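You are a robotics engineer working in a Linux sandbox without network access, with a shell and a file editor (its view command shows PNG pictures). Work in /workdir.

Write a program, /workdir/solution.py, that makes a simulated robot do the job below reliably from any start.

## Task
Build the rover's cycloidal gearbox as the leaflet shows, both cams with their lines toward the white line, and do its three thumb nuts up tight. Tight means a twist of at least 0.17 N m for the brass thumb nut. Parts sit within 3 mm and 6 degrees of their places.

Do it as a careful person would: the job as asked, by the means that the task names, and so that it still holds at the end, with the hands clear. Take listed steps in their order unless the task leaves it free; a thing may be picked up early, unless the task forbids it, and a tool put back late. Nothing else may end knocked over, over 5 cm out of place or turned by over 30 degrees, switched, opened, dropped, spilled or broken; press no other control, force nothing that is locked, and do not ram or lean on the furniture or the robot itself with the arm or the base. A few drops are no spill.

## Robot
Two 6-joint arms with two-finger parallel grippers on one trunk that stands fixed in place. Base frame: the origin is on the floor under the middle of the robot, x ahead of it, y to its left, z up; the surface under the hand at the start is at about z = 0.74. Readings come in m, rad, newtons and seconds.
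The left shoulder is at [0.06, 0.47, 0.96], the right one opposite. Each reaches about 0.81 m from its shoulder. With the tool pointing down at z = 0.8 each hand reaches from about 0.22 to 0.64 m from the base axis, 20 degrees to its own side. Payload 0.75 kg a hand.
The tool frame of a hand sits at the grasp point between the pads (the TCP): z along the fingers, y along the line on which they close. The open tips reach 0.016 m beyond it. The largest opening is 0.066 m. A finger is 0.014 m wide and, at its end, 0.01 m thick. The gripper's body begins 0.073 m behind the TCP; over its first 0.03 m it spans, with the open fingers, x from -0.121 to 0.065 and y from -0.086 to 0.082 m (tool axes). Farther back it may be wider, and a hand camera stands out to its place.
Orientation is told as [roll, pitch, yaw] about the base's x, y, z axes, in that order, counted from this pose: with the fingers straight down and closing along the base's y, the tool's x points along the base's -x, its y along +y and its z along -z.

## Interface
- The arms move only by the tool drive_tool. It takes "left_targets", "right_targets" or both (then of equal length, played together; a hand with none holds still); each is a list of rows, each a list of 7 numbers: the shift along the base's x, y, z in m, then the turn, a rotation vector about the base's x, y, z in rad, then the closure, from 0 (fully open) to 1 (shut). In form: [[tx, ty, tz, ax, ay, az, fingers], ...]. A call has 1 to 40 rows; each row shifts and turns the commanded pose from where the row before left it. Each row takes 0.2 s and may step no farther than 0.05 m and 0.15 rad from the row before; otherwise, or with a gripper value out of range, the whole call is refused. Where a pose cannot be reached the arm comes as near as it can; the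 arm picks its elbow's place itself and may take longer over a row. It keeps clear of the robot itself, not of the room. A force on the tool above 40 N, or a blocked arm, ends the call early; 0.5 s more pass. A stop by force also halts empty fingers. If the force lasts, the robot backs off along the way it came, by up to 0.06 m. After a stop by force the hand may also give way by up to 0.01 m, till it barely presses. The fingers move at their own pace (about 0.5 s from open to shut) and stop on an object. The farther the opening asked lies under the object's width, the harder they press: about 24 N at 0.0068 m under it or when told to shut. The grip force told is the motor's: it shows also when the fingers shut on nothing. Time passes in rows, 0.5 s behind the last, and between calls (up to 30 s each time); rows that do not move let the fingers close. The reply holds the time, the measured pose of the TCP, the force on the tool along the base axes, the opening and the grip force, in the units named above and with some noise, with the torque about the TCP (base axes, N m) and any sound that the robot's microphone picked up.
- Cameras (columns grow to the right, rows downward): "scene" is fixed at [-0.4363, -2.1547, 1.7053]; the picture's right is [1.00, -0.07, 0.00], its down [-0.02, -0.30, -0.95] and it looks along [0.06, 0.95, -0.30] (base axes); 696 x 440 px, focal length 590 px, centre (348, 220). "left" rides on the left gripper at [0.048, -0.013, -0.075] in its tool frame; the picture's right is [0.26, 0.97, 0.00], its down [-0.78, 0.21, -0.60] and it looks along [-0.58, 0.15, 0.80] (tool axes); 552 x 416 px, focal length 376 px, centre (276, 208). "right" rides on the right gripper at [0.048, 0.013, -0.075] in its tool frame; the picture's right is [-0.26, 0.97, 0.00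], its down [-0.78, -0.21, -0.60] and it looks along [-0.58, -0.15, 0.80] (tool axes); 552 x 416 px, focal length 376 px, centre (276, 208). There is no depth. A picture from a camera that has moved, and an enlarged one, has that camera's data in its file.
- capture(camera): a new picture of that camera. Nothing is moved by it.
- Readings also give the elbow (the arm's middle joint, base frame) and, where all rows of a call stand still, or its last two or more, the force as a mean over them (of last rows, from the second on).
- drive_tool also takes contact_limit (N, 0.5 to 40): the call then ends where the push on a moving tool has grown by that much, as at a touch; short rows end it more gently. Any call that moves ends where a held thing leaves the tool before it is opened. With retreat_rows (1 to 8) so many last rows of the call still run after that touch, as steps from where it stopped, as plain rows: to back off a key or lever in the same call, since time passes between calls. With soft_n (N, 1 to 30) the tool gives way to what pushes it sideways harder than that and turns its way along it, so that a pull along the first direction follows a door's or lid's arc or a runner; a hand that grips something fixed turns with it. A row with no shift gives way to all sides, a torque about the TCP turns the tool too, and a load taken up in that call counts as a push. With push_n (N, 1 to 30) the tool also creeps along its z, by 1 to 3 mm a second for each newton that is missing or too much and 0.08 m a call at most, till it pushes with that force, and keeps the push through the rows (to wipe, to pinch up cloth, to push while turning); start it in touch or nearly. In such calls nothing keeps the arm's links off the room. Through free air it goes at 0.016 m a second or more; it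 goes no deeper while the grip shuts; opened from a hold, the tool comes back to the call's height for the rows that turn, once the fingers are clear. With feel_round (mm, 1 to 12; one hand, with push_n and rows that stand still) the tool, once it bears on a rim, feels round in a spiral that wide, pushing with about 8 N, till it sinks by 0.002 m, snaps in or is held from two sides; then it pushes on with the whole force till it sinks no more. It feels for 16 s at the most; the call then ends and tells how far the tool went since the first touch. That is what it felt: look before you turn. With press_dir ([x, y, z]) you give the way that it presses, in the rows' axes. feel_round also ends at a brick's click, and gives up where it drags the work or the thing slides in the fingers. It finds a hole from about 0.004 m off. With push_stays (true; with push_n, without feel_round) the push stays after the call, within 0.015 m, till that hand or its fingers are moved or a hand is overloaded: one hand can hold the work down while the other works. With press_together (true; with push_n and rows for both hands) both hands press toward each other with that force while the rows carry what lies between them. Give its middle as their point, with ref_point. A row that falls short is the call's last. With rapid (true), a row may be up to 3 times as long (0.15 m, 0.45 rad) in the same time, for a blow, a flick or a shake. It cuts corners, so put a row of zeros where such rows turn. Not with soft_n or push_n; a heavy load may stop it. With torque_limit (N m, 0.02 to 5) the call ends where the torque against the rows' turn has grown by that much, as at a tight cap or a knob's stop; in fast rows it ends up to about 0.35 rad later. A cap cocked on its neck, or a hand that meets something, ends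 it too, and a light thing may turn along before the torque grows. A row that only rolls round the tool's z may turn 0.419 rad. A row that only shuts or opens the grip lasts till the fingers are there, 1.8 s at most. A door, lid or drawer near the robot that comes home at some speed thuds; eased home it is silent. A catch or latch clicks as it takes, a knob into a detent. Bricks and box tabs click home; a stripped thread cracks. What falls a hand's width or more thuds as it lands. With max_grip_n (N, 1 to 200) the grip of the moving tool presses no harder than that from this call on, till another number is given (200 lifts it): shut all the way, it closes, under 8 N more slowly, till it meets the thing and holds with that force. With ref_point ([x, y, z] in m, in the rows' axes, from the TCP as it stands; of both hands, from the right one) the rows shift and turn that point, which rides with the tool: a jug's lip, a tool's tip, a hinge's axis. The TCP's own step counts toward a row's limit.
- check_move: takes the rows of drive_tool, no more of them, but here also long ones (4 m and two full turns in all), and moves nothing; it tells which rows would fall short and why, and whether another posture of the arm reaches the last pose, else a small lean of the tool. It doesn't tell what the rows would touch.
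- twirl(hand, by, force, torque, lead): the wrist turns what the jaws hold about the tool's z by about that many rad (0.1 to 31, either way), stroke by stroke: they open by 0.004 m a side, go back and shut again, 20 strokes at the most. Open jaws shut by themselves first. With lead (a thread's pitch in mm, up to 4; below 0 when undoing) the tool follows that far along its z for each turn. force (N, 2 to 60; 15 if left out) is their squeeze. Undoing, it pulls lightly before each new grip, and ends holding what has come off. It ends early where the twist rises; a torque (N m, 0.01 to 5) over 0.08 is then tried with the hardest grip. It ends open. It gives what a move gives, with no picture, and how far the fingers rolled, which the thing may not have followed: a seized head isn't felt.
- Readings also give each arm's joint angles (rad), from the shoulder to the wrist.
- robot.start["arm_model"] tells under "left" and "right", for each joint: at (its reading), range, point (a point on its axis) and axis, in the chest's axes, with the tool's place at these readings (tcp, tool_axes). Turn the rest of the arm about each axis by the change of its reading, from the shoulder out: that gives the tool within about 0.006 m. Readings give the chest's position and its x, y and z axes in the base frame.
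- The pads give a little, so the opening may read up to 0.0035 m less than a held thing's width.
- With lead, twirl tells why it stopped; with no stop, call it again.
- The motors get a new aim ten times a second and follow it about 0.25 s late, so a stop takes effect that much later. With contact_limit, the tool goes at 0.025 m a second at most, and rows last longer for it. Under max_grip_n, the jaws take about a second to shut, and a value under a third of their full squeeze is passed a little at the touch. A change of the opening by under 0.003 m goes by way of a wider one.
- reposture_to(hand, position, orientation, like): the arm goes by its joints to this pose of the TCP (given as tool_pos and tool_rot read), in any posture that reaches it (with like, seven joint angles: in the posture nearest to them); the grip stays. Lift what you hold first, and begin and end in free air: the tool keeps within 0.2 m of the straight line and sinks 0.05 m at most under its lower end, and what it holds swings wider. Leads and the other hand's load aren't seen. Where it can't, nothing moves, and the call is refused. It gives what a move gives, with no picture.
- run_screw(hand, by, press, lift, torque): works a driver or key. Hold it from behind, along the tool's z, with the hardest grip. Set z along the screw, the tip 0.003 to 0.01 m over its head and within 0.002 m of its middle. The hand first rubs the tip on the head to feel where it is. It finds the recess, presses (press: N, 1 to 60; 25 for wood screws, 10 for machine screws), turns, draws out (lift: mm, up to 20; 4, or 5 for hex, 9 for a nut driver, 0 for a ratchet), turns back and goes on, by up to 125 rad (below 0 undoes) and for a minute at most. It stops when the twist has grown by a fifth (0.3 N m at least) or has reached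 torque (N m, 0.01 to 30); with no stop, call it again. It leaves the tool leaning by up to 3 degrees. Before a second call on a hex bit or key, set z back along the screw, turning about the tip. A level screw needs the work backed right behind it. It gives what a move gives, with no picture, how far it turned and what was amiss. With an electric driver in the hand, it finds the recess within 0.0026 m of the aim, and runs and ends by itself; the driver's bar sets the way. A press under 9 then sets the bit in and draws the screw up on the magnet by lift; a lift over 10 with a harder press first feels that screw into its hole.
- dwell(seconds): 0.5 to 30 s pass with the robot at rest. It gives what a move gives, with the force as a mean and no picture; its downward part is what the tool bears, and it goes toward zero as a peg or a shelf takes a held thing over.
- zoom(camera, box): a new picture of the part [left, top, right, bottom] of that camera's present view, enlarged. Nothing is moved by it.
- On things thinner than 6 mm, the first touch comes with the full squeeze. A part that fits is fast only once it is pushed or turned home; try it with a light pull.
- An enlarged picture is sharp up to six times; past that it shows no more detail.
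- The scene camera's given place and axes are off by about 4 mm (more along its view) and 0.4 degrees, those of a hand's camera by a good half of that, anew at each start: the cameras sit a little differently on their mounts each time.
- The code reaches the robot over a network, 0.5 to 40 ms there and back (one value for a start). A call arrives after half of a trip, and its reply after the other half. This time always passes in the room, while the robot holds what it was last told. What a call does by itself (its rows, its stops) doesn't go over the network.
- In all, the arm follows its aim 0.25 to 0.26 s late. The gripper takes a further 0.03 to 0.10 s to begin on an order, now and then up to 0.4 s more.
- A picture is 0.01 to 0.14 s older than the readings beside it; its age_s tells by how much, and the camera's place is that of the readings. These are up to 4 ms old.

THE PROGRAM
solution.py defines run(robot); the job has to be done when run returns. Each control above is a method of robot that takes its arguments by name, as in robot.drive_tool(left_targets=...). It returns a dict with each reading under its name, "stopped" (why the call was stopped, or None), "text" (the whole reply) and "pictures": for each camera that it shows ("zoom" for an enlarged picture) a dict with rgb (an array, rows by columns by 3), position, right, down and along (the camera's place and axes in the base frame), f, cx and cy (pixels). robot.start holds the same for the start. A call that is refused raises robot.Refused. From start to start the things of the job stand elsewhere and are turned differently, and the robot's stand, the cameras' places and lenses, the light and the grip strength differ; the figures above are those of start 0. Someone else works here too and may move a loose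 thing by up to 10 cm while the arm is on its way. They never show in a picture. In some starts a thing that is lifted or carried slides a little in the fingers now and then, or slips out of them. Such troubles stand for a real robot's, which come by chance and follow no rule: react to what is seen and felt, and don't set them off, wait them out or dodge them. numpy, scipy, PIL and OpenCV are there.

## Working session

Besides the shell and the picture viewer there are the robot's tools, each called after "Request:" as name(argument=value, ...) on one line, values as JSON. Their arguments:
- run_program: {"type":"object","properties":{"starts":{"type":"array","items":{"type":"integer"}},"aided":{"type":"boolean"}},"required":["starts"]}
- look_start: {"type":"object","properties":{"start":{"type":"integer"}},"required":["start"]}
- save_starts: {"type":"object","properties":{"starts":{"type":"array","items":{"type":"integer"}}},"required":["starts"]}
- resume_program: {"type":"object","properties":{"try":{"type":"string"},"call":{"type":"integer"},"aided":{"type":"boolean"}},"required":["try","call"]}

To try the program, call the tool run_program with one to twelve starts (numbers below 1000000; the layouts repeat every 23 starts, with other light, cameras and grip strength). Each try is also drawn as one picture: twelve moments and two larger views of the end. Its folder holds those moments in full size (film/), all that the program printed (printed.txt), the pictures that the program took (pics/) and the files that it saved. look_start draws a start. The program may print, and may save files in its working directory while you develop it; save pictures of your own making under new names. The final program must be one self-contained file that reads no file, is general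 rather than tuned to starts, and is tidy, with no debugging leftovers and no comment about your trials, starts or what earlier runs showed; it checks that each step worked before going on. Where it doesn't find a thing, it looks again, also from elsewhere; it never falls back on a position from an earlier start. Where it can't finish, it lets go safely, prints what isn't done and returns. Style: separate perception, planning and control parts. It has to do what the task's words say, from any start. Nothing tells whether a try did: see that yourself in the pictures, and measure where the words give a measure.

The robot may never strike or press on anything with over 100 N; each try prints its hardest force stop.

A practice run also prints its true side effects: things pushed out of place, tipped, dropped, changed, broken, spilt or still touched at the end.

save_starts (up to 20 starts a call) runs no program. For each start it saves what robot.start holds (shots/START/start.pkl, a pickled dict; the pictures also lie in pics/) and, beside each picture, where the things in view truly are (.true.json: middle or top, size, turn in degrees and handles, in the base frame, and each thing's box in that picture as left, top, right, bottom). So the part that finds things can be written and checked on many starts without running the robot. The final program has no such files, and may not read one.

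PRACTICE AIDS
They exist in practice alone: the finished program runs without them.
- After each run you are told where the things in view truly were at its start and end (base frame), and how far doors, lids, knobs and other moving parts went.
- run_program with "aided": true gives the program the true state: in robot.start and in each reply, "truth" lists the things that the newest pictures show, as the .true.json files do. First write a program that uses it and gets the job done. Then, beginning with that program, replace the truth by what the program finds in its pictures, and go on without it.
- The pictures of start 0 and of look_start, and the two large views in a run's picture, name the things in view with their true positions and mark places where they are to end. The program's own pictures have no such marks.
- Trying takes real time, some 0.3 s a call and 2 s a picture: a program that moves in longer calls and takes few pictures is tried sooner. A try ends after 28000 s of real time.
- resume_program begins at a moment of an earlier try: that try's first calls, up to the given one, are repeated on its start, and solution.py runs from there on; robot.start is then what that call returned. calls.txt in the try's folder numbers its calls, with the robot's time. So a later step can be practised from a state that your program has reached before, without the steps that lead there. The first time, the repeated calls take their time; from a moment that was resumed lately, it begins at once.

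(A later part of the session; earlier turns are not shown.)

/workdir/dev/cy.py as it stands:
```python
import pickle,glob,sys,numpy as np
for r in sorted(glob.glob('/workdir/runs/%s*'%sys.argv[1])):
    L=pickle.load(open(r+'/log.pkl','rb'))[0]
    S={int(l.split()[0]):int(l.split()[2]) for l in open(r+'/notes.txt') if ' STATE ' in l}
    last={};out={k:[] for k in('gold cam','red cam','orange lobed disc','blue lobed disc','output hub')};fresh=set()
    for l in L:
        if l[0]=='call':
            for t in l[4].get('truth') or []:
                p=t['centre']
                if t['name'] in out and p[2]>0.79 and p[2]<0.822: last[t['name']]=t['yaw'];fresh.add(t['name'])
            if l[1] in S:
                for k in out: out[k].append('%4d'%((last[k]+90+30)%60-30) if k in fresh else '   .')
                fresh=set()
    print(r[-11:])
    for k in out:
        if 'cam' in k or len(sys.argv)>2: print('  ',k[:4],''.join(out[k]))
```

```bash
cd /workdir && ls && ls runs | tail -20 && python dev/cy.py 047 x
```

```text
dev
pics
runs
shots
solution.py
src
start0
045_start69
045_start70
045_start73
045_start76
045_start77
045_start78
046_start69
046_start73
046_start77
046_start78
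047_start69
047_start70
047_start71
047_start72
047_start73
047_start74
047_start76
047_start77
047_start78
047_start79
047_start69
   gold    1  -5   0   0   0   0   .   .   .   .   .   .   .   .   .
   red     .   .   .   1   2   2   2   2   2   2   2   0   0   1   1
   oran    .   .   0   0   0   0   0   0   0   0   0   0   0   1   1
   blue    .   .   .   .   .   0   0   0   0   0   0   0   0   0   0
   outp    .   .   .   .   .   .   .   .   .   .   .   .   .   1   1
047_start70
   gold    1  -1  -1  -1  -1   0   0   0   .   .   .   .   .   .   .
   red     .   .   .  -1   2   0   0   0   0   0   0   0   0   0   .
   oran    .   .   0   0   0   0   0   0   0   0   0   0   0   0   0
   blue    .   .   .   .   .   0   0   0   0   0   0   0   0  -1  -1
   outp    .   .   .   .   .   .   .   .   .   .   .   .   .   0  -1
047_start71
   gold   -1  -3  -2  -2  -2  -2   .   .   .   .   .   .   .   .   .
   red     .   .   .  -1   0   2   2   2   2   2   2   2   2   2   .
   oran    .   .   0   0   0   0   0   0   0   0   0   0   0   0   0
   blue    .   .   .   .   .   0   0   0   0   0   0   0   0  -1  -1
   outp    .   .   .   .   .   .   .   .   .   .   .   .   .  -1  -1
047_start72
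   gold    0  -1
   red     .   .
   oran    .   .
   blue    .   .
   outp    .   .
047_start73
   gold    0  -1  -1  -1  -1  -6  -6   .   .   .   .   .   .   .   .
   red     .   .   .   0   1  -3   0   1   1   1   2   2   2  -3  -3
   oran    .   .   0   0   0  -1  -2   0   0   0   0   0   0  -1  -1
   blue    .   .   .   .   .   0   0   4   4   4   3   3   3   0   0
   outp    .   .   .   .   .   .   .   .   .   .   .   .   .  -1  -1
047_start74
   gold    1  -6   0   0   0   0   .   .   .   .   .   .   .   .   .
   red     .   .   .  -1   4   0   0   0   0   0   0   0   0   0   .
   oran    .   .   0   0   0   0   0   0   0   0   0   0   0  -2  -2
   blue    .   .   .   .   .   0   0   0   0   0   0   0   0  -3  -3
   outp    .   .   .   .   .   .   .   .   .   .   .   .   .  -1  -1
047_start76
   gold    0  -3   4   4   4   5   .   .   .   .   .   .   .   .   .
   red     .   .   .  -1   0   0   0   0   0   0   0   0   0   0   .
   oran    .   .   0   0   0   0   0   0   0   0   0   0   0   0   0
   blue    .   .   .   .   .   0   0   0   0   0   0  -1  -1  -1   0
   outp    .   .   .   .   .   .   .   .   .   .   .   .   .   0   0
047_start77
   gold    1  -2  -2  -2  -1   0   .   .   .   .   .   .   .   .   .
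   red     .   .   .   2   1   0   0   0   0   0   0   0   0   7   7
   oran    .   .   0   0   0  -1  -1  -1  -1  -1   0   0   0   0   0
   blue    .   .   .   .   .   0   0   0   0   0   0   0   0  -1  -1
   outp    .   .   .   .   .   .   .   .   .   .   .   .   .   0   0
047_start78
   gold    1  -5  -2  -2   2   .   .   .   .   .   .   .   .   .   .
   red     .   .   .   0   5   2   2   2   2   2   2   2   2   2   .
   oran    .   .  -1  -1   0   0   0   0   1   1   1   1   1  -2  -2
   blue    .   .   .   .   .   0   0   0   0   0   0   0   0  -3  -3
   outp    .   .   .   .   .   .   .   .   .   .   .   .   .  -2  -2
047_start79
   gold    0  -5  -2  -2  -2  -2   .   .   .   .   .   .   .   .   .
   red     .   .   .   2   1  -4  -4  -4  -4  -4  -4  -4  -4  -4   .
   oran    .   .   0   0   0   0   0   0   0   0   0   1   1   1   1
   blue    .   .   .   .   .   0   0   0   0   0   0   1   1   1   1
   outp    .   .   .   .   .   .   .   .   .   .   .   .   .   1   1
```

```bash
cd /workdir && grep CAM runs/047_*/notes.txt; wc -l src/* dev/src/* 2>/dev/null
```

```text
runs/047_start69/notes.txt:181  CAM gold cam -5.97 true -7.00 held
runs/047_start69/notes.txt:183  CAM gold cam -2.88 true -3.00 held
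runs/047_start69/notes.txt:185  CAM gold cam 0.39 true 0.00 held
runs/047_start69/notes.txt:188  CAM gold cam 0.56 true 0.00 
runs/047_start69/notes.txt:241  CAM red cam 0.52 true 2.00 held
runs/047_start69/notes.txt:244  CAM red cam 1.48 true 2.00 
runs/047_start70/notes.txt:183  CAM gold cam -0.33 true -1.00 held
runs/047_start70/notes.txt:186  CAM gold cam -0.46 true -1.00 
runs/047_start70/notes.txt:254  CAM red cam 2.73 true 3.00 held
runs/047_start70/notes.txt:256  CAM red cam 3.00 true 0.00 held
runs/047_start70/notes.txt:258  CAM red cam 0.68 true 0.00 held
runs/047_start70/notes.txt:262  CAM red cam 0.59 true 0.00 
runs/047_start71/notes.txt:183  CAM gold cam -4.03 true -5.00 held
runs/047_start71/notes.txt:185  CAM gold cam -4.21 true -5.00 held
runs/047_start71/notes.txt:187  CAM gold cam -1.75 true -2.00 held
runs/047_start71/notes.txt:190  CAM gold cam -1.52 true -2.00 
runs/047_start71/notes.txt:238  CAM red cam 1.49 true 2.00 held
runs/047_start71/notes.txt:241  CAM red cam 1.61 true 2.00 
runs/047_start73/notes.txt:163  CAM gold cam 0.76 true -1.00 held
runs/047_start73/notes.txt:166  CAM gold cam 0.60 true -1.00 
runs/047_start73/notes.txt:249  CAM red cam 4.48 true 5.00 held
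runs/047_start73/notes.txt:251  CAM red cam 2.24 true 0.00 held
runs/047_start73/notes.txt:253  CAM red cam -0.42 true -2.00 held
runs/047_start73/notes.txt:257  CAM red cam -4.93 true -8.00 
runs/047_start73/notes.txt:260  CAM red cam -4.46 true -8.00 
runs/047_start73/notes.txt:270  CAM red cam -4.05 true -5.00 held
runs/047_start73/notes.txt:272  CAM red cam -4.37 true -5.00 held
runs/047_start73/notes.txt:274  CAM red cam -1.87 true -3.00 held
runs/047_start73/notes.txt:277  CAM red cam -0.86 true -3.00 
runs/047_start74/notes.txt:176  CAM gold cam -6.32 true -7.00 held
runs/047_start74/notes.txt:178  CAM gold cam -3.39 true -4.00 held
runs/047_start74/notes.txt:181  CAM gold cam 0.01 true 0.00 held
runs/047_start74/notes.txt:184  CAM gold cam -0.26 true 0.00 
runs/047_start74/notes.txt:257  CAM red cam 3.44 true 5.00 held
runs/047_start74/notes.txt:259  CAM red cam -1.07 true 0.00 held
runs/047_start74/notes.txt:263  CAM red cam -1.02 true 0.00 
runs/047_start76/notes.txt:207  CAM gold cam -3.50 true -5.00 held
runs/047_start76/notes.txt:209  CAM gold cam 1.84 true 3.00 held
runs/047_start76/notes.txt:212  CAM gold cam 3.24 true 4.00 
runs/047_start76/notes.txt:303  CAM red cam 11.72 true 13.00 held
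runs/047_start76/notes.txt:305  CAM red cam 3.13 true 3.00 held
runs/047_start76/notes.txt:307  CAM red cam 0.40 true 0.00 held
runs/047_start76/notes.txt:310  CAM red cam 0.56 true 0.00 
runs/047_start77/notes.txt:169  CAM gold cam -0.76 true -2.00 held
runs/047_start77/notes.txt:172  CAM gold cam -1.02 true -2.00 
runs/047_start77/notes.txt:244  CAM red cam 3.57 true 5.00 held
runs/047_start77/notes.txt:246  CAM red cam 0.74 true 1.00 held
runs/047_start77/notes.txt:249  CAM red cam 1.85 true 0.00 
runs/047_start78/notes.txt:165  CAM gold cam -8.78 true -9.00 held
runs/047_start78/notes.txt:167  CAM gold cam -4.33 true -5.00 held
runs/047_start78/notes.txt:169  CAM gold cam -4.69 true -4.00 held
runs/047_start78/notes.txt:171  CAM gold cam -0.61 true -1.00 held
runs/047_start78/notes.txt:175  CAM gold cam -1.24 true -2.00 
runs/047_start78/notes.txt:301  CAM red cam -0.63 true 2.00 held
runs/047_start78/notes.txt:304  CAM red cam 2.21 true 2.00 
runs/047_start79/notes.txt:185  CAM gold cam -10.32 true -10.00 held
runs/047_start79/notes.txt:187  CAM gold cam -5.56 true -6.00 held
runs/047_start79/notes.txt:189  CAM gold cam -6.11 true -7.00 held
runs/047_start79/notes.txt:192  CAM gold cam -1.55 true -2.00 held
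runs/047_start79/notes.txt:195  CAM gold cam -1.60 true -2.00 
runs/047_start79/notes.txt:260  CAM red cam 3.39 true 4.00 held
runs/047_start79/notes.txt:262  CAM red cam -1.59 true -2.00 held
runs/047_start79/notes.txt:265  CAM red cam -1.30 true -4.00 
    28 src/00_head.py
    65 src/10_geometry.py
   127 src/20_shape.py
   186 src/22_parts.py
    70 src/24_kinds.py
   188 src/30_fit.py
    81 src/32_find.py
   255 src/34_parts_find.py
    54 src/36_calibration.py
   100 src/40_linkage.py
   103 src/42_room.py
   330 src/44_plan.py
   187 src/50_arm.py
   295 src/52_hand.py
   287 src/60_job.py
  2356 total
```

```bash
cd /workdir && wc -c src/*
```

```text
   642 src/00_head.py
  1643 src/10_geometry.py
  6885 src/20_shape.py
  7689 src/22_parts.py
  3587 src/24_kinds.py
 10162 src/30_fit.py
  4771 src/32_find.py
 14004 src/34_parts_find.py
  3090 src/36_calibration.py
  5643 src/40_linkage.py
  6104 src/42_room.py
 18782 src/44_plan.py
 10497 src/50_arm.py
 15715 src/52_hand.py
 13657 src/60_job.py
122871 total
```

```bash
cd /workdir && cat src/60_job.py
```

```text
# ======================================================================================
# Control: the job
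# ======================================================================================

CALIBRATION_LOOKS = ((300, 0, 0.25, 0.9), (300, 0, 0.25, -0.9), (240, 0, 0.3, 0), (400, 0.3, 0.45, 0),
                     (230, 0.5, 0.4, 1.6), (230, -0.5, 0.4, -1.6), (220, 0, 0.65, 2.6), (220, 0, 0.65, -2.6), (200, 0, 0.2, 0))


class Job:
    """Only one hand is out at a time; the other is parked. lost is the part that went missing last, where it was last known."""

    def __init__(self, robot):
        self.bench = Bench()
        self.hands = [Hand(robot, side, self.bench) for side in ("left", "right")]
        self.calibration, self.planner = Calibration(self.hands), Planner(self.hands, self.bench)
        self.hand, self.lost, self.searches = self.hands[0], None, 0

    def use(self, hand):
        if hand is not self.hand:
            self.hand.park()
        self.hand = hand
        return hand

    def prepare(self):
        for hand in self.hands[::-1]:
            hand.reposture(hand.linkage.posture(hand.home))
            hand.parked = True
        sightings = []
        for hand in self.hands[::-1]:
            self.find_own_fingers(self.use(hand))
            self.search_housing(hand)
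            self.calibrate(hand)
            sightings += self.survey(hand)
        self.take_stock(sightings)

    def find_own_fingers(self, hand):
        for opening in (20, MAX_OPENING):
            hand.set_opening(opening)
            fit = find_fingers(hand.look()[0], hand.opening, hand.mount)
            if fit.score > 0.7:
                self.calibration.add_fingers(hand, fit)

    def learn_from(self, hand, view, fit):
        if fit:
            self.calibration.add_housing(hand, view[1], fit)
            self.bench.housing = self.calibration.housing
        return bool(fit)

    def search_housing(self, hand):
        """Looks about in front of the robot until the hand's camera finds the housing."""
        for distance, number in itertools.product((330, 260), range(9)):
            point = self.bench.housing[:3, 3] + np.r_[polar(42 * np.sqrt(number), -2.4 * number), 0]
            hand.go(best_view(hand, self.bench, point, distance))
            view = hand.look()
            if self.learn_from(hand, view, find_housing(view)):
                return
        raise Trouble(f"the {hand.side} camera does not find the housing")

    def calibrate(self, hand):
        """Looks at the housing from all round; where that fails often, once more."""
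        pending = list(CALIBRATION_LOOKS)
        for _ in range(2):
            for look in list(pending):
                distance, heading, tilt, roll = look
                point = self.bench.housing[:3, 3]
                poses = [view_pose(hand, point, distance * farther, hand_turn(hand.linkage.bearing(point) + heading, tilt + more, roll))
                         for farther in (1, 1.2, 1.4) for more in np.arange(0, 0.5, 0.05)]
                pose = next((pose for pose in poses if pose[2, 3] > PLATE_Z + 30 and np.isfinite(hand.strain(pose))), None)
                if pose is not None:
                    hand.go(pose)
                    view = hand.look()
                    if self.learn_from(hand, view, track_housing(view, self.bench.housing, len(pending) > 6) or find_housing(view)):
                        pending.remove(look)
            if len(pending) < 3:
                return
        if len(pending) > 5:
            raise Trouble(f"the {hand.side} camera shows the housing too seldom to steer by")

    def survey(self, hand):
        """Sightings of parts on the hand's half of the table."""
        side, sightings = np.sign(hand.linkage.shoulder[1]), []
        for row, y in enumerate((60, 230, 400)):
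            for x in (-140, 0, 135)[::1 - 2 * (row % 2)]:
                point = np.r_[self.bench.housing[:2, 3] + (x, side * (y + 60 * (x == 0 and row == 0))), TABLE_Z]
                hand.go(best_view(hand, self.bench, point, 320, 1.0), MAX_OPENING)
                sightings += spot_parts(hand.look(), KINDS, self.bench.housing)
        return sightings

    def look_at(self, point, distance, shunned=()):
        """A view of a point through the hand that gets the better one."""
        hand = self.use(min(self.hands, key=lambda hand: length(hand.linkage.shoulder[:2] - point[:2]) - 40 * (hand is self.hand)))
        hand.go(best_view(hand, self.bench, point, distance, 2.0, shunned), MAX_OPENING)
        return hand.look()

    def take_stock(self, sightings):
        """Lists the parts on the table, with a closer look at each doubtful one, and looks for those that are missing."""
        checked = []
        while True:
            self.bench.parts = merge_sightings(sightings, [])
            doubtful = [part.pose[:3, 3] for part in self.bench.parts
                        if part.score < 0.8 and all(length(part.pose[:3, 3] - point) > 25 for point in checked)]
            if not doubtful:
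                break
            checked.append(doubtful[0])
            fresh = spot_parts(self.look_at(checked[-1], 220), KINDS, self.bench.housing)
            sightings = [part for part in sightings if length(part.pose[:3, 3] - checked[-1]) > 18]
            sightings += [part for part in fresh if part.score > (0.55 if length(part.pose[:3, 3] - checked[-1]) < 18 else 0.8)]
        for kind in filter(self.bench.lacks, KINDS):
            self.look_for(kind, self.bench.housing[:2, 3])

    def look_for(self, kind, first):
        """Looks round for the missing parts of a kind, at one place, all over the table, and on the gearbox."""
        self.searches += 1
        centre = self.bench.housing[:2, 3] + polar(25, 2.4 * self.searches)
        grid = [centre + (x, y) for x in (-140, 0, 135) for y in (-400, -260, -120, 0, 120, 260, 400) if x or y]
        taken = []
        for xy in [first] * 2 + sorted(grid, key=lambda xy: length(xy - first)):
            view = self.look_at(np.r_[xy, TABLE_Z], 300, taken[-1:])
            taken.append(view[1])
            seen = spot_parts(view, [kind], self.bench.housing) + spot_fallen(view, kind, self.bench.housing)
            for part in merge_sightings(seen, self.bench.parts)[len(self.bench.parts):]:
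                if self.hand.locate(part, self.look_at(part.pose[:3, 3], 190, [view[1]]), 14, 0.62):
                    self.bench.parts.append(part)
            if not self.bench.lacks(kind):
                return
        self.look_on_gearbox(kind)

    def look_on_gearbox(self, kind):
        views = []
        for _ in range(2):
            view = self.look_at(apply(self.bench.housing, UP * 15), 190, [camera for _, camera in views])
            views.append((view[0], self.bench.housing @ inverse(self.hand.sight_housing(view)) @ view[1]))
        part = spot_perched(views, kind, self.bench.bodies())
        if part:
            self.bench.parts.append(part)

    def lose(self, part, place):
        self.bench.parts.remove(part)
        self.lost = Part(part.kind.upright, place)

    def reach(self, move):
        """Takes the move's hand over its part, which has to show from there or else from the side."""
        hand, part = self.use(move.arm), move.part
        if hand.approach(move):
            return hand
        view = self.look_at(part.pose[:3, 3], 200, [hand.tool() @ hand.mount])
        if not self.hand.locate(part, view, 14, 0.6):
            self.lose(part, part.pose)
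            raise Trouble(f"the {part.kind.name} is no longer where it was seen")
        if move.grip.kind is part.kind:
            self.use(hand).approach(move)
        return hand

    def fetch(self, seat):
        """Makes one move toward filling a seat."""
        lost, self.lost = self.lost, None
        if lost:
            self.look_for(lost.kind, lost.pose[:2, 3])
        if not self.bench.loose(seat.kind):
            self.look_for(seat.kind, self.bench.housing[:2, 3])
        if not self.bench.loose(seat.kind):
            raise Trouble(f"no {seat.kind.name} is to be seen")
        move = self.planner.next_move(seat)
        if move is None:
            for part in self.bench.loose(seat.kind):
                self.lose(part, part.pose)
            raise Trouble(f"there is no room to take hold of the {seat.kind.name}")
        hand, part = self.reach(move), move.part
        if not self.planner.still_good(move):
            return
        hand.take(move)
        if move.places:
            hand.set_down(self.planner.placing(hand, move.places))
            part.staged = part.kind is move.grip.kind
            return
        release = inverse(self.bench.housing) @ self.planner.placing(hand, self.planner.release_places(seat))
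        goal = pose_of(seat.pose[:3, 3], yaw=yaw_of(release))
        self.lodge(seat, hand.enter(seat, goal), release[2, 3] - goal[2, 3])

    def lodge(self, seat, target, height):
        """Lowers the part that has entered its seat toward a height above the target, turns it right and lets it go."""
        hand, part = self.hand, self.hand.part
        hand.sink(shifted(target, UP * height), 1.5 if part.kind.period == TURN else max(5.5 + seat.thread - height, 1.5))
        if part.kind in CAM_IN:
            hand.align(shifted(seat.pose, UP * height))
        part.pose, part.seat = self.bench.housing @ seat.pose, seat
        hand.let_go()

    def sits_well(self, part, lenience):
        """Whether a part sits down on its seat and level, and a disc and its cam point the right way. In doubt it is looked at twice."""
        view = self.hand.look()
        for last in (False, True):
            misfit = self.hand.inspect(part, view)
            if misfit is not None and misfit[2] < part.seat.thread + 2 and length(misfit[3:5]) < 4 * DEG:
                if part.kind not in CAM_IN:
                    return True
                skew = self.hand.sight_cam(CAM_IN[part.kind], view)
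                if abs(misfit[5]) < lenience * DISC_TOLERANCE and (last if skew is None else abs(skew) < lenience * CAM_TOLERANCE):
                    return True
            if not last:
                view = self.look_at(apply(self.bench.housing, part.seat.pose[:3, 3]), 170, [view[1]])
        if misfit is None:
            self.lose(part, part.pose)
            raise Trouble(f"the {part.kind.name} is not to be seen on its seat")
        return False

    def reseat(self, part):
        move = self.planner.any_grip(part)
        if not np.isfinite(move.cost):
            raise Trouble(f"the {part.kind.name} does not sit right, and there is no room to take hold of it")
        hand = self.use(move.arm)
        if not hand.approach(move):
            raise Trouble(f"the {part.kind.name} does not show on its seat")
        hand.take(move)
        hand.slide(shifted(hand.tool(), -2 * UP), 1, 4)
        self.lodge(part.seat, self.bench.housing @ part.seat.pose, 0)

    def tighten(self, nut):
        hand, first, span = self.planner.turning(nut)
        if not self.use(hand).screw_down(nut, first, span):
            print(f"Not done for sure: a thumb nut is down, but the fingers slip on it before a twist of {TIGHT} N m is felt.")

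    def fill(self, seat):
        """Gets a part into a seat for good. Where something goes amiss, it clears up and tries another way."""
        reseated, troubles = 0, []
        for _ in range(30):
            try:
                part = self.bench.part_at(seat)
                if part is None:
                    self.fetch(seat)
                elif not self.sits_well(part, 1 + 0.25 * reseated):
                    reseated += 1
                    self.reseat(part)
                elif seat.thread:
                    return self.tighten(part)
                else:
                    return
            except Trouble as trouble:
                print(f"Trying again: {trouble}.")
                self.planner.failures.append(self.hand.tool())
                self.recover()
                troubles.append(str(trouble))
                if troubles.count(troubles[-1]) > 7:
                    break
        raise Trouble(f"the {seat.kind.name} could not be fitted")

    def recover(self):
        """Brings the hand into free air, with nothing in it."""
        hand = self.hand
        for _ in range(4):
            try:
                if hand.part is not None:
                    hand.set_opening(0)
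                    if not hand.holds_on():
                        self.lose(hand.part, hand.tool())
                        hand.part = None
                hand.withdraw()
                if hand.part is not None:
                    hand.set_down(self.planner.placing(hand, self.planner.refuges(hand, hand.part)))
                return
            except Trouble as trouble:
                print(f"While clearing up: {trouble}.")
        raise Trouble(f"the {hand.side} hand does not get free")

    def stand_back(self):
        """Lets go of whatever is held, on the table if that can be done, and takes the hands clear."""
        try:
            self.recover()
        except Trouble:
            self.hand.part = None
            self.hand.set_opening(MAX_OPENING)
        self.hand.park()


def run(robot):
    job, pending = Job(robot), list(SEATS)
    try:
        job.prepare()
        while pending:
            job.fill(pending[0])
            pending.pop(0)
    except Trouble as trouble:
        print(f"Stopping: {trouble}. Not done: {', '.join(seat.kind.name for seat in pending)}.")
    try:
        job.stand_back()
    except Trouble as trouble:
        print(f"The hands are not clear: {trouble}.")
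```

```bash
cd /workdir && cat src/52_hand.py
```

```text
# ======================================================================================
# Control: one hand at work
# ======================================================================================

TIGHT = 0.17            # N m
CAM_TOLERANCE, DISC_TOLERANCE = 4 * DEG, 1.8 * DEG
RUN_UP = 0.1


def steps(start, end, step):
    return np.linspace(start, end, int(np.ceil(abs(end - start) / step - 1e-6)) + 1)[1:]


class Hand(Arm):
    """An arm that takes parts and sets them down. held is the pose of its part in the tool frame."""

    def __init__(self, robot, side, bench):
        super().__init__(robot, side)
        self.bench, self.part, self.held, self.grip = bench, None, None, None
        self.home = pose_of((290, np.sign(self.linkage.shoulder[1]) * 440, 1030), FINGERS_DOWN)
        self.parked = False

    def raised(self, pose):
        """The pose at the height where the hand and its part clear everything, drawn in if it is too far out."""
        lowest = pose[2, 3] - 17 if self.part is None else min(pose[2, 3] - 17, (pose @ self.held)[2, 3])
        pose = shifted(pose, UP * max(CARRY_Z - 5 - lowest, 0))
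        return shifted(pose, -max(self.linkage.stretch(pose) - MAX_STRETCH, 0) * np.r_[polar(1, self.linkage.bearing(self.linkage.wrist(pose))), 0])

    def go(self, pose, opening=None):
        """Goes up, over and down to a pose; the fingers take the opening once they are up."""
        here, up, over = self.tool(), self.raised(self.tool()), self.raised(pose)
        before = [up] if up[2, 3] > here[2, 3] + 1 else []
        self.parked = False
        if opening is not None and closure_for(opening) != self.closure:
            if before:
                self.slide(before.pop(), 30)
            self.closure = closure_for(opening)
        self.travel(over, before, [pose] if over[2, 3] > pose[2, 3] + 1 else [])

    def park(self):
        if not self.parked:
            self.go(self.home)
            self.parked = True

    def rise(self, height):
        self.slide(shifted(self.tool(), UP * height), 6)

    def withdraw(self):
        """Takes the hand straight up from whatever it is at. Empty fingers first let go of what they may pinch."""
        if self.part is None and self.closure == 1:
            self.set_opening(self.opening + 6)
        self.slide(self.raised(shifted(self.tool(), UP * 10)), 8, 0)

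    def approach(self, move):
        """Goes over the part and looks at it. Tells whether it stands about where the move expects it."""
        part, goal = move.part, move.part.pose @ move.grip.pose
        above = shifted(goal, UP * (part.kind.shape.top - move.grip.tip + 13))
        back = above @ pose_of((8, 0, -14))
        choices = [(pose, opening) for pose in (back, above) for opening in (MAX_OPENING, 50, move.grip.opening) if opening >= move.grip.opening]
        rooms = self.bench.room(np.array([pose for pose, _ in choices]), [opening for _, opening in choices], part, goal[0, 3] + 30, 6)
        pose, opening = choices[np.minimum(rooms, 1).argmax()]
        self.go(pose, opening)
        view = self.look()
        for other in self.bench.neighbours(part):
            self.locate(other, view, 12, 0.8)
        return self.locate(part, view, 14)

    def locate(self, part, view, reach, least=0.55):
        """Finds a part anew within reach of its known place; tells whether it is there."""
        if part.seat is not None:
            return self.inspect(part, view) is not None
        kind, fit = fit_any_rest(part.kind, part.pose, view, self.bench.bodies(part), reach)
        if fit.score < least or fit.count < 30:
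            return False
        turn = yaw_of(fit.pose) - yaw_of(part.pose)
        pose = fit.pose @ pose_of(yaw=(wrap(turn, kind.period) if kind.period else 0) - turn)
        part.kind, part.pose = kind, pose if lean_of(pose) > 2 * DEG else pose_of(pose[:3, 3], yaw=yaw_of(pose))
        return True

    def inspect(self, part, view):
        """The step from its seat to where the part is, or None if it does not show there."""
        housing = self.sight_housing(view)
        seat = housing @ part.seat.pose
        fit = fit_at_seat(part.kind, seat, view, self.bench.bodies(part))
        if fit.score < 0.45 or fit.count < 30:
            return None
        misfit = difference(fit.pose, seat) * [1, 1, 1, 1, 1, part.kind.period > 0]
        part.pose = nudged(seat, misfit * [1, 1, 1, 0, 0, 1])
        return misfit

    def bodies(self):
        """The housing and the parts, the held one where it is now."""
        return self.bench.bodies(self.part) + ([] if self.part is None else [(self.part.kind.shape, self.tool() @ self.held)])

    def sight_housing(self, view):
        """The housing's pose as this view has it, which is truer for this posture than the calibrated one."""
        fit = fit_shape(HOUSING, self.bench.housing, [view], spread(1.0, 1.0, 0.2 * DEG, 0.2 * DEG), self.bodies()[1:])
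        return fit.pose if fit.score > 0.5 and fit.count > 80 else self.bench.housing

    def sight_cam(self, kind, view):
        """How far a cam's line is turned from the white line, or None if it does not show."""
        seat = self.sight_housing(view) @ next(seat.pose for seat in SEATS if seat.kind is kind)
        fit = fit_cam(kind, seat, view, [(shape, pose) for shape, pose in self.bodies() if shape is not kind.shape])
        return difference(fit.pose, seat)[5] if fit.score > 0.6 and fit.count > 60 else None

    def take(self, move):
        """Grips the part that the hand has approached."""
        part, grip, pads = move.part, move.grip, UP * FINGER_END
        depth = part.kind.shape.top - grip.tip
        self.closure = closure_for(grip.opening)
        self.slide(shifted(part.pose @ grip.pose, UP * (depth + 5)))
        for _ in range(6):
            view = self.look()
            if not self.locate(part, view, 3, 0.42) and in_sight(part.kind, part.pose, view, self.bench.bodies(part)):
                raise Trouble(f"the {part.kind.name} is not where it was seen")
            goal = part.pose @ grip.pose
            self.inch([shifted(goal, UP * height) for height in np.linspace(depth + 3, 0, 4)], pads, 0)
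            for share in (0.6, 0.3, 0.3, None):
                miss = apply(self.tool(), pads) - apply(goal, pads)
                if length(miss[:2]) < 1.8 and abs(miss[2]) < 1.3 or miss[2] > min(depth - 2, 7) or share is None:
                    break
                self.inch([shifted(goal, -share * miss * UP)], pads, 0)
            if miss[2] < 3:
                break
            self.inch([shifted(goal, UP * (depth + 5))], pads, 0)
        else:
            raise Trouble(f"the fingers do not get down beside the {part.kind.name}")
        self.pinch(part, grip.width)
        self.part, self.grip, self.held = part, grip, inverse(self.tool()) @ part.pose
        self.held[1, 3] = inverse(grip.pose)[1, 3]
        view = self.look()
        self.check_held(view, in_sight(part.kind, part.pose, view, self.bench.bodies(part)))

    def pinch(self, part, width):
        self.set_opening(0)
        if not width - 5 < self.opening < width + 2:
            raise Trouble(f"the grip on the {part.kind.name} is not as wide as the part")

    def holds_on(self):
        return self.part is not None and self.opening > self.grip.width - 6

    def check_held(self, view, must_see=True):
        """Finds how the part sits in the fingers. Unless that must be seen, it is enough to feel the part there."""
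        if not self.holds_on():
            raise Trouble(f"the {self.part.kind.name} has slipped out of the fingers")
        fit = fit_held(self.part.kind, self.held, (view[0], self.mount))
        if fit.score > 0.4:
            self.held = fit.pose
        elif must_see:
            raise Trouble(f"the {self.part.kind.name} does not show clearly in the fingers")

    def tip(self):
        """The height of the fingertips on the held part."""
        corners = [(x, y * (self.opening / 2 + 10), FINGER_END) for x in (-PAD_HALF, PAD_HALF) for y in (-1, 1)]
        return apply(inverse(self.held), corners)[:, 2].min()

    def let_go(self):
        """Opens the fingers a little, and draws them up clear of the part."""
        depth, self.part = self.part.kind.shape.top - min(self.tip(), self.grip.tip), None
        self.set_opening(min(self.grip.width + 2.5, MAX_OPENING))
        self.rise(depth + 16)

    def set_down(self, place):
        """Puts the held part on the table."""
        self.go(shifted(place, UP * 12) @ inverse(self.held))
        self.check_held(self.look(), False)
        self.slide(place @ inverse(self.held), 3, 2)
        self.part.seat, (self.part.kind, self.part.pose) = None, come_to_rest(self.part.kind, self.tool() @ self.held)
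        self.held = inverse(self.tool()) @ self.part.pose
        self.let_go()

    def sight_goal(self, goal, must_see=True):
        """Looks at the held part and at the housing. Tells where a pose in the housing's frame lies."""
        view = self.look()
        self.check_held(view, must_see)
        return self.sight_housing(view) @ goal

    def miss(self, target):
        return (self.tool() @ self.held)[:3, 3] - target[:3, 3]

    def enter(self, seat, goal):
        """Brings the held part over its seat and into its mouth; goal is its seated pose in the housing's frame."""
        rim = seat.mouth - seat.pose[2, 3]
        self.go(shifted(self.bench.housing @ goal, UP * (rim + 7)) @ inverse(self.held))
        trim = np.zeros(3)
        for attempt in range(16):
            target = self.sight_goal(goal)
            aim = shifted(target, np.r_[polar(0.25 * max(attempt - 2, 0) ** 0.7, 2.4 * attempt), 0])
            self.inch([shifted(aim, trim + UP * (rim + height)) @ inverse(self.held) for height in (3, 2, 0.5, -1, -3)], self.held[:3, 3], 3)
            miss = self.miss(target)
            if rim - 3 < miss[2] < rim - 0.8 and length(miss[:2]) < 2:
                self.inch([shifted(self.tool(), -2 * UP)], self.held[:3, 3], 5)
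                miss = self.miss(target)
            if miss[2] < rim - 3 and length(miss[:2]) < 3:
                seen = self.miss(self.sight_goal(goal, False))
                if lean_of(self.tool() @ self.held) > 8 * DEG:
                    raise Trouble(f"the {seat.kind.name} has swung in the fingers")
                if seen[2] < rim - 2 and length(seen[:2]) < 3:
                    return target
            trim[:2] -= 0.3 * np.clip(miss[:2] - aim[:2, 3] + target[:2, 3], -2, 2)
            self.inch([shifted(self.tool(), UP * (rim + height - miss[2])) for height in (2, 4)], self.held[:3, 3], 0)
        raise Trouble(f"the {seat.kind.name} does not go into its seat")

    def sink(self, target, leeway):
        """Lowers the entered part toward the target; it has to get within the leeway of it."""
        for push in (0, 3, 6, 10):
            short = self.miss(target)[2]
            if short < (1.5 if push < 6 else leeway):
                return
            self.slide(shifted(self.tool(), -UP * short), 2.5, push)
        if self.miss(target)[2] > leeway:
            raise Trouble(f"the {self.part.kind.name} sticks on its way down")

    def align(self, goal):
        """Turns the held disc to its goal in the housing's frame, and the cam in it square.

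        A cam has play on the shaft; pushed against the shaft's flat, it loses that."""
        cam = CAM_IN[self.part.kind]
        for attempt in range(6):
            view = self.look()
            self.check_held(view)
            housing, pose = self.sight_housing(view), self.tool() @ self.held
            if lean_of(pose) > 8 * DEG:
                raise Trouble(f"the {self.part.kind.name} has swung in the fingers")
            target, skew = housing @ goal, self.sight_cam(cam, view)
            turn, height = wrap(yaw_of(target) - yaw_of(pose), self.part.kind.period), self.miss(target)[2]
            square = attempt > 1 if skew is None else abs(skew) < CAM_TOLERANCE / 2
            if square and abs(turn) < DISC_TOLERANCE / 2 and height < 3:
                return
            way = housing[:3, :3] @ [-0.95, -0.3 * np.clip((skew or 0) / CAM_TOLERANCE, -1, 1) * np.sign(goal[0, 3]), 0]
            moved = shifted(turned_about(self.tool(), pose[:3, 3], UP * turn), 0.8 * way - UP * height * (height > 2))
            self.inch([moved], self.held[:3, 3], 2.5, way)

    def swing(self, foot, first, angles, push=None, load=0.0):
        """Takes the tool clockwise round a nut's axis, through these angles from its first pose.

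        Tells the twist in N m that the wrist's roll is left with, its own friction included."""
        path = [self.joints + self.offsets]
        for angle in angles:
            path.append(self.linkage.solve(pose_of(foot, yaw=-angle) @ first, path[-1]))
            if path[-1] is None:
                raise Trouble(f"the {self.side} arm cannot follow the nut round")
        self.follow(path[1:], push, load, let_up=False)
        return np.dot(self.reply[f"{self.side}_wrist_torque"], self.tool()[:3, 2]) / first[2, 2]

    def straddle(self, goal):
        """Puts the open pads where the goal has them."""
        pads = UP * FINGER_END
        for _ in range(3):
            if length((apply(inverse(goal) @ self.tool(), pads) - pads) * [1, 0.6, 1]) < 1.6:
                return
            self.inch([goal], pads, 0)

    def stroke(self, nut, foot, angle, piece, load):
        """Grips the nut and turns it piece by piece, unless the pads wander on it. Tells the turn and each piece's twist."""
        self.pinch(nut, GRIPS[NUT][0].width)
        first, begin, twists = shifted(self.tool(), -foot), 0.0, []
        for end in steps(0, angle, piece):
            twists.append(self.swing(foot - UP * end / TURN, first, steps(begin, end, STROKE_STEP), 0, load))
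            wander, begin = apply(inverse(pose_of(foot, yaw=-end) @ first), self.tool()[:3, 3]), end
            if length(wander * [1, 0.4, 1]) > 2.2:
                break
        self.set_opening(NUT_OPENING)
        return begin, twists

    def screw_down(self, nut, first, span):
        """Turns a nut down in long strokes, then in short ones until it has withstood a tight twist again and again.

        Tells whether it has."""
        foot = nut.pose[:3, 3]
        self.go(pose_of(foot + UP * 22) @ first, NUT_OPENING)
        self.slide(pose_of(foot) @ first, 6, 0)
        angle, frictions, tight = 0.0, [], []
        height = foot[2] - apply(self.bench.housing, nut.seat.pose[:3, 3])[2]
        for _ in range(int(max(nut.seat.thread * TURN - nut.turned, 0) / (span - RUN_UP)) + 18):
            frictions.append(self.swing(foot, first, [*steps(angle, 0, STROKE_STEP), *steps(0, RUN_UP, RUN_UP / 2)]))
            misfit = self.inspect(nut, self.look())
            if misfit is None:
                raise Trouble("a nut does not show on its stud")
            height = (height + np.clip(misfit[2], 0, nut.seat.thread)) / 2
            foot = nut.pose[:3, 3] - misfit[:3] + UP * height
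            self.straddle(pose_of(foot, yaw=-RUN_UP) @ first)
            free = min(misfit[2], nut.seat.thread - nut.turned / TURN) > 2 + span / TURN
            wanted, piece = (span - RUN_UP, TURN) if free else (0.48, 0.06) if any(tight[-2:]) else (span - RUN_UP, 0.3)
            turn, twists = self.stroke(nut, foot, wanted, piece, 4.0 * (height > 5.5))
            angle, nut.turned = RUN_UP + turn, nut.turned + turn
            tight.append(max(twists) - np.median(frictions) > TIGHT)
            if sum(tight[-9:]) >= 6:
                break
        self.rise(22)
        if height > 2.5:
            raise Trouble("a nut does not go all the way down")
        return sum(tight) >= 2
```

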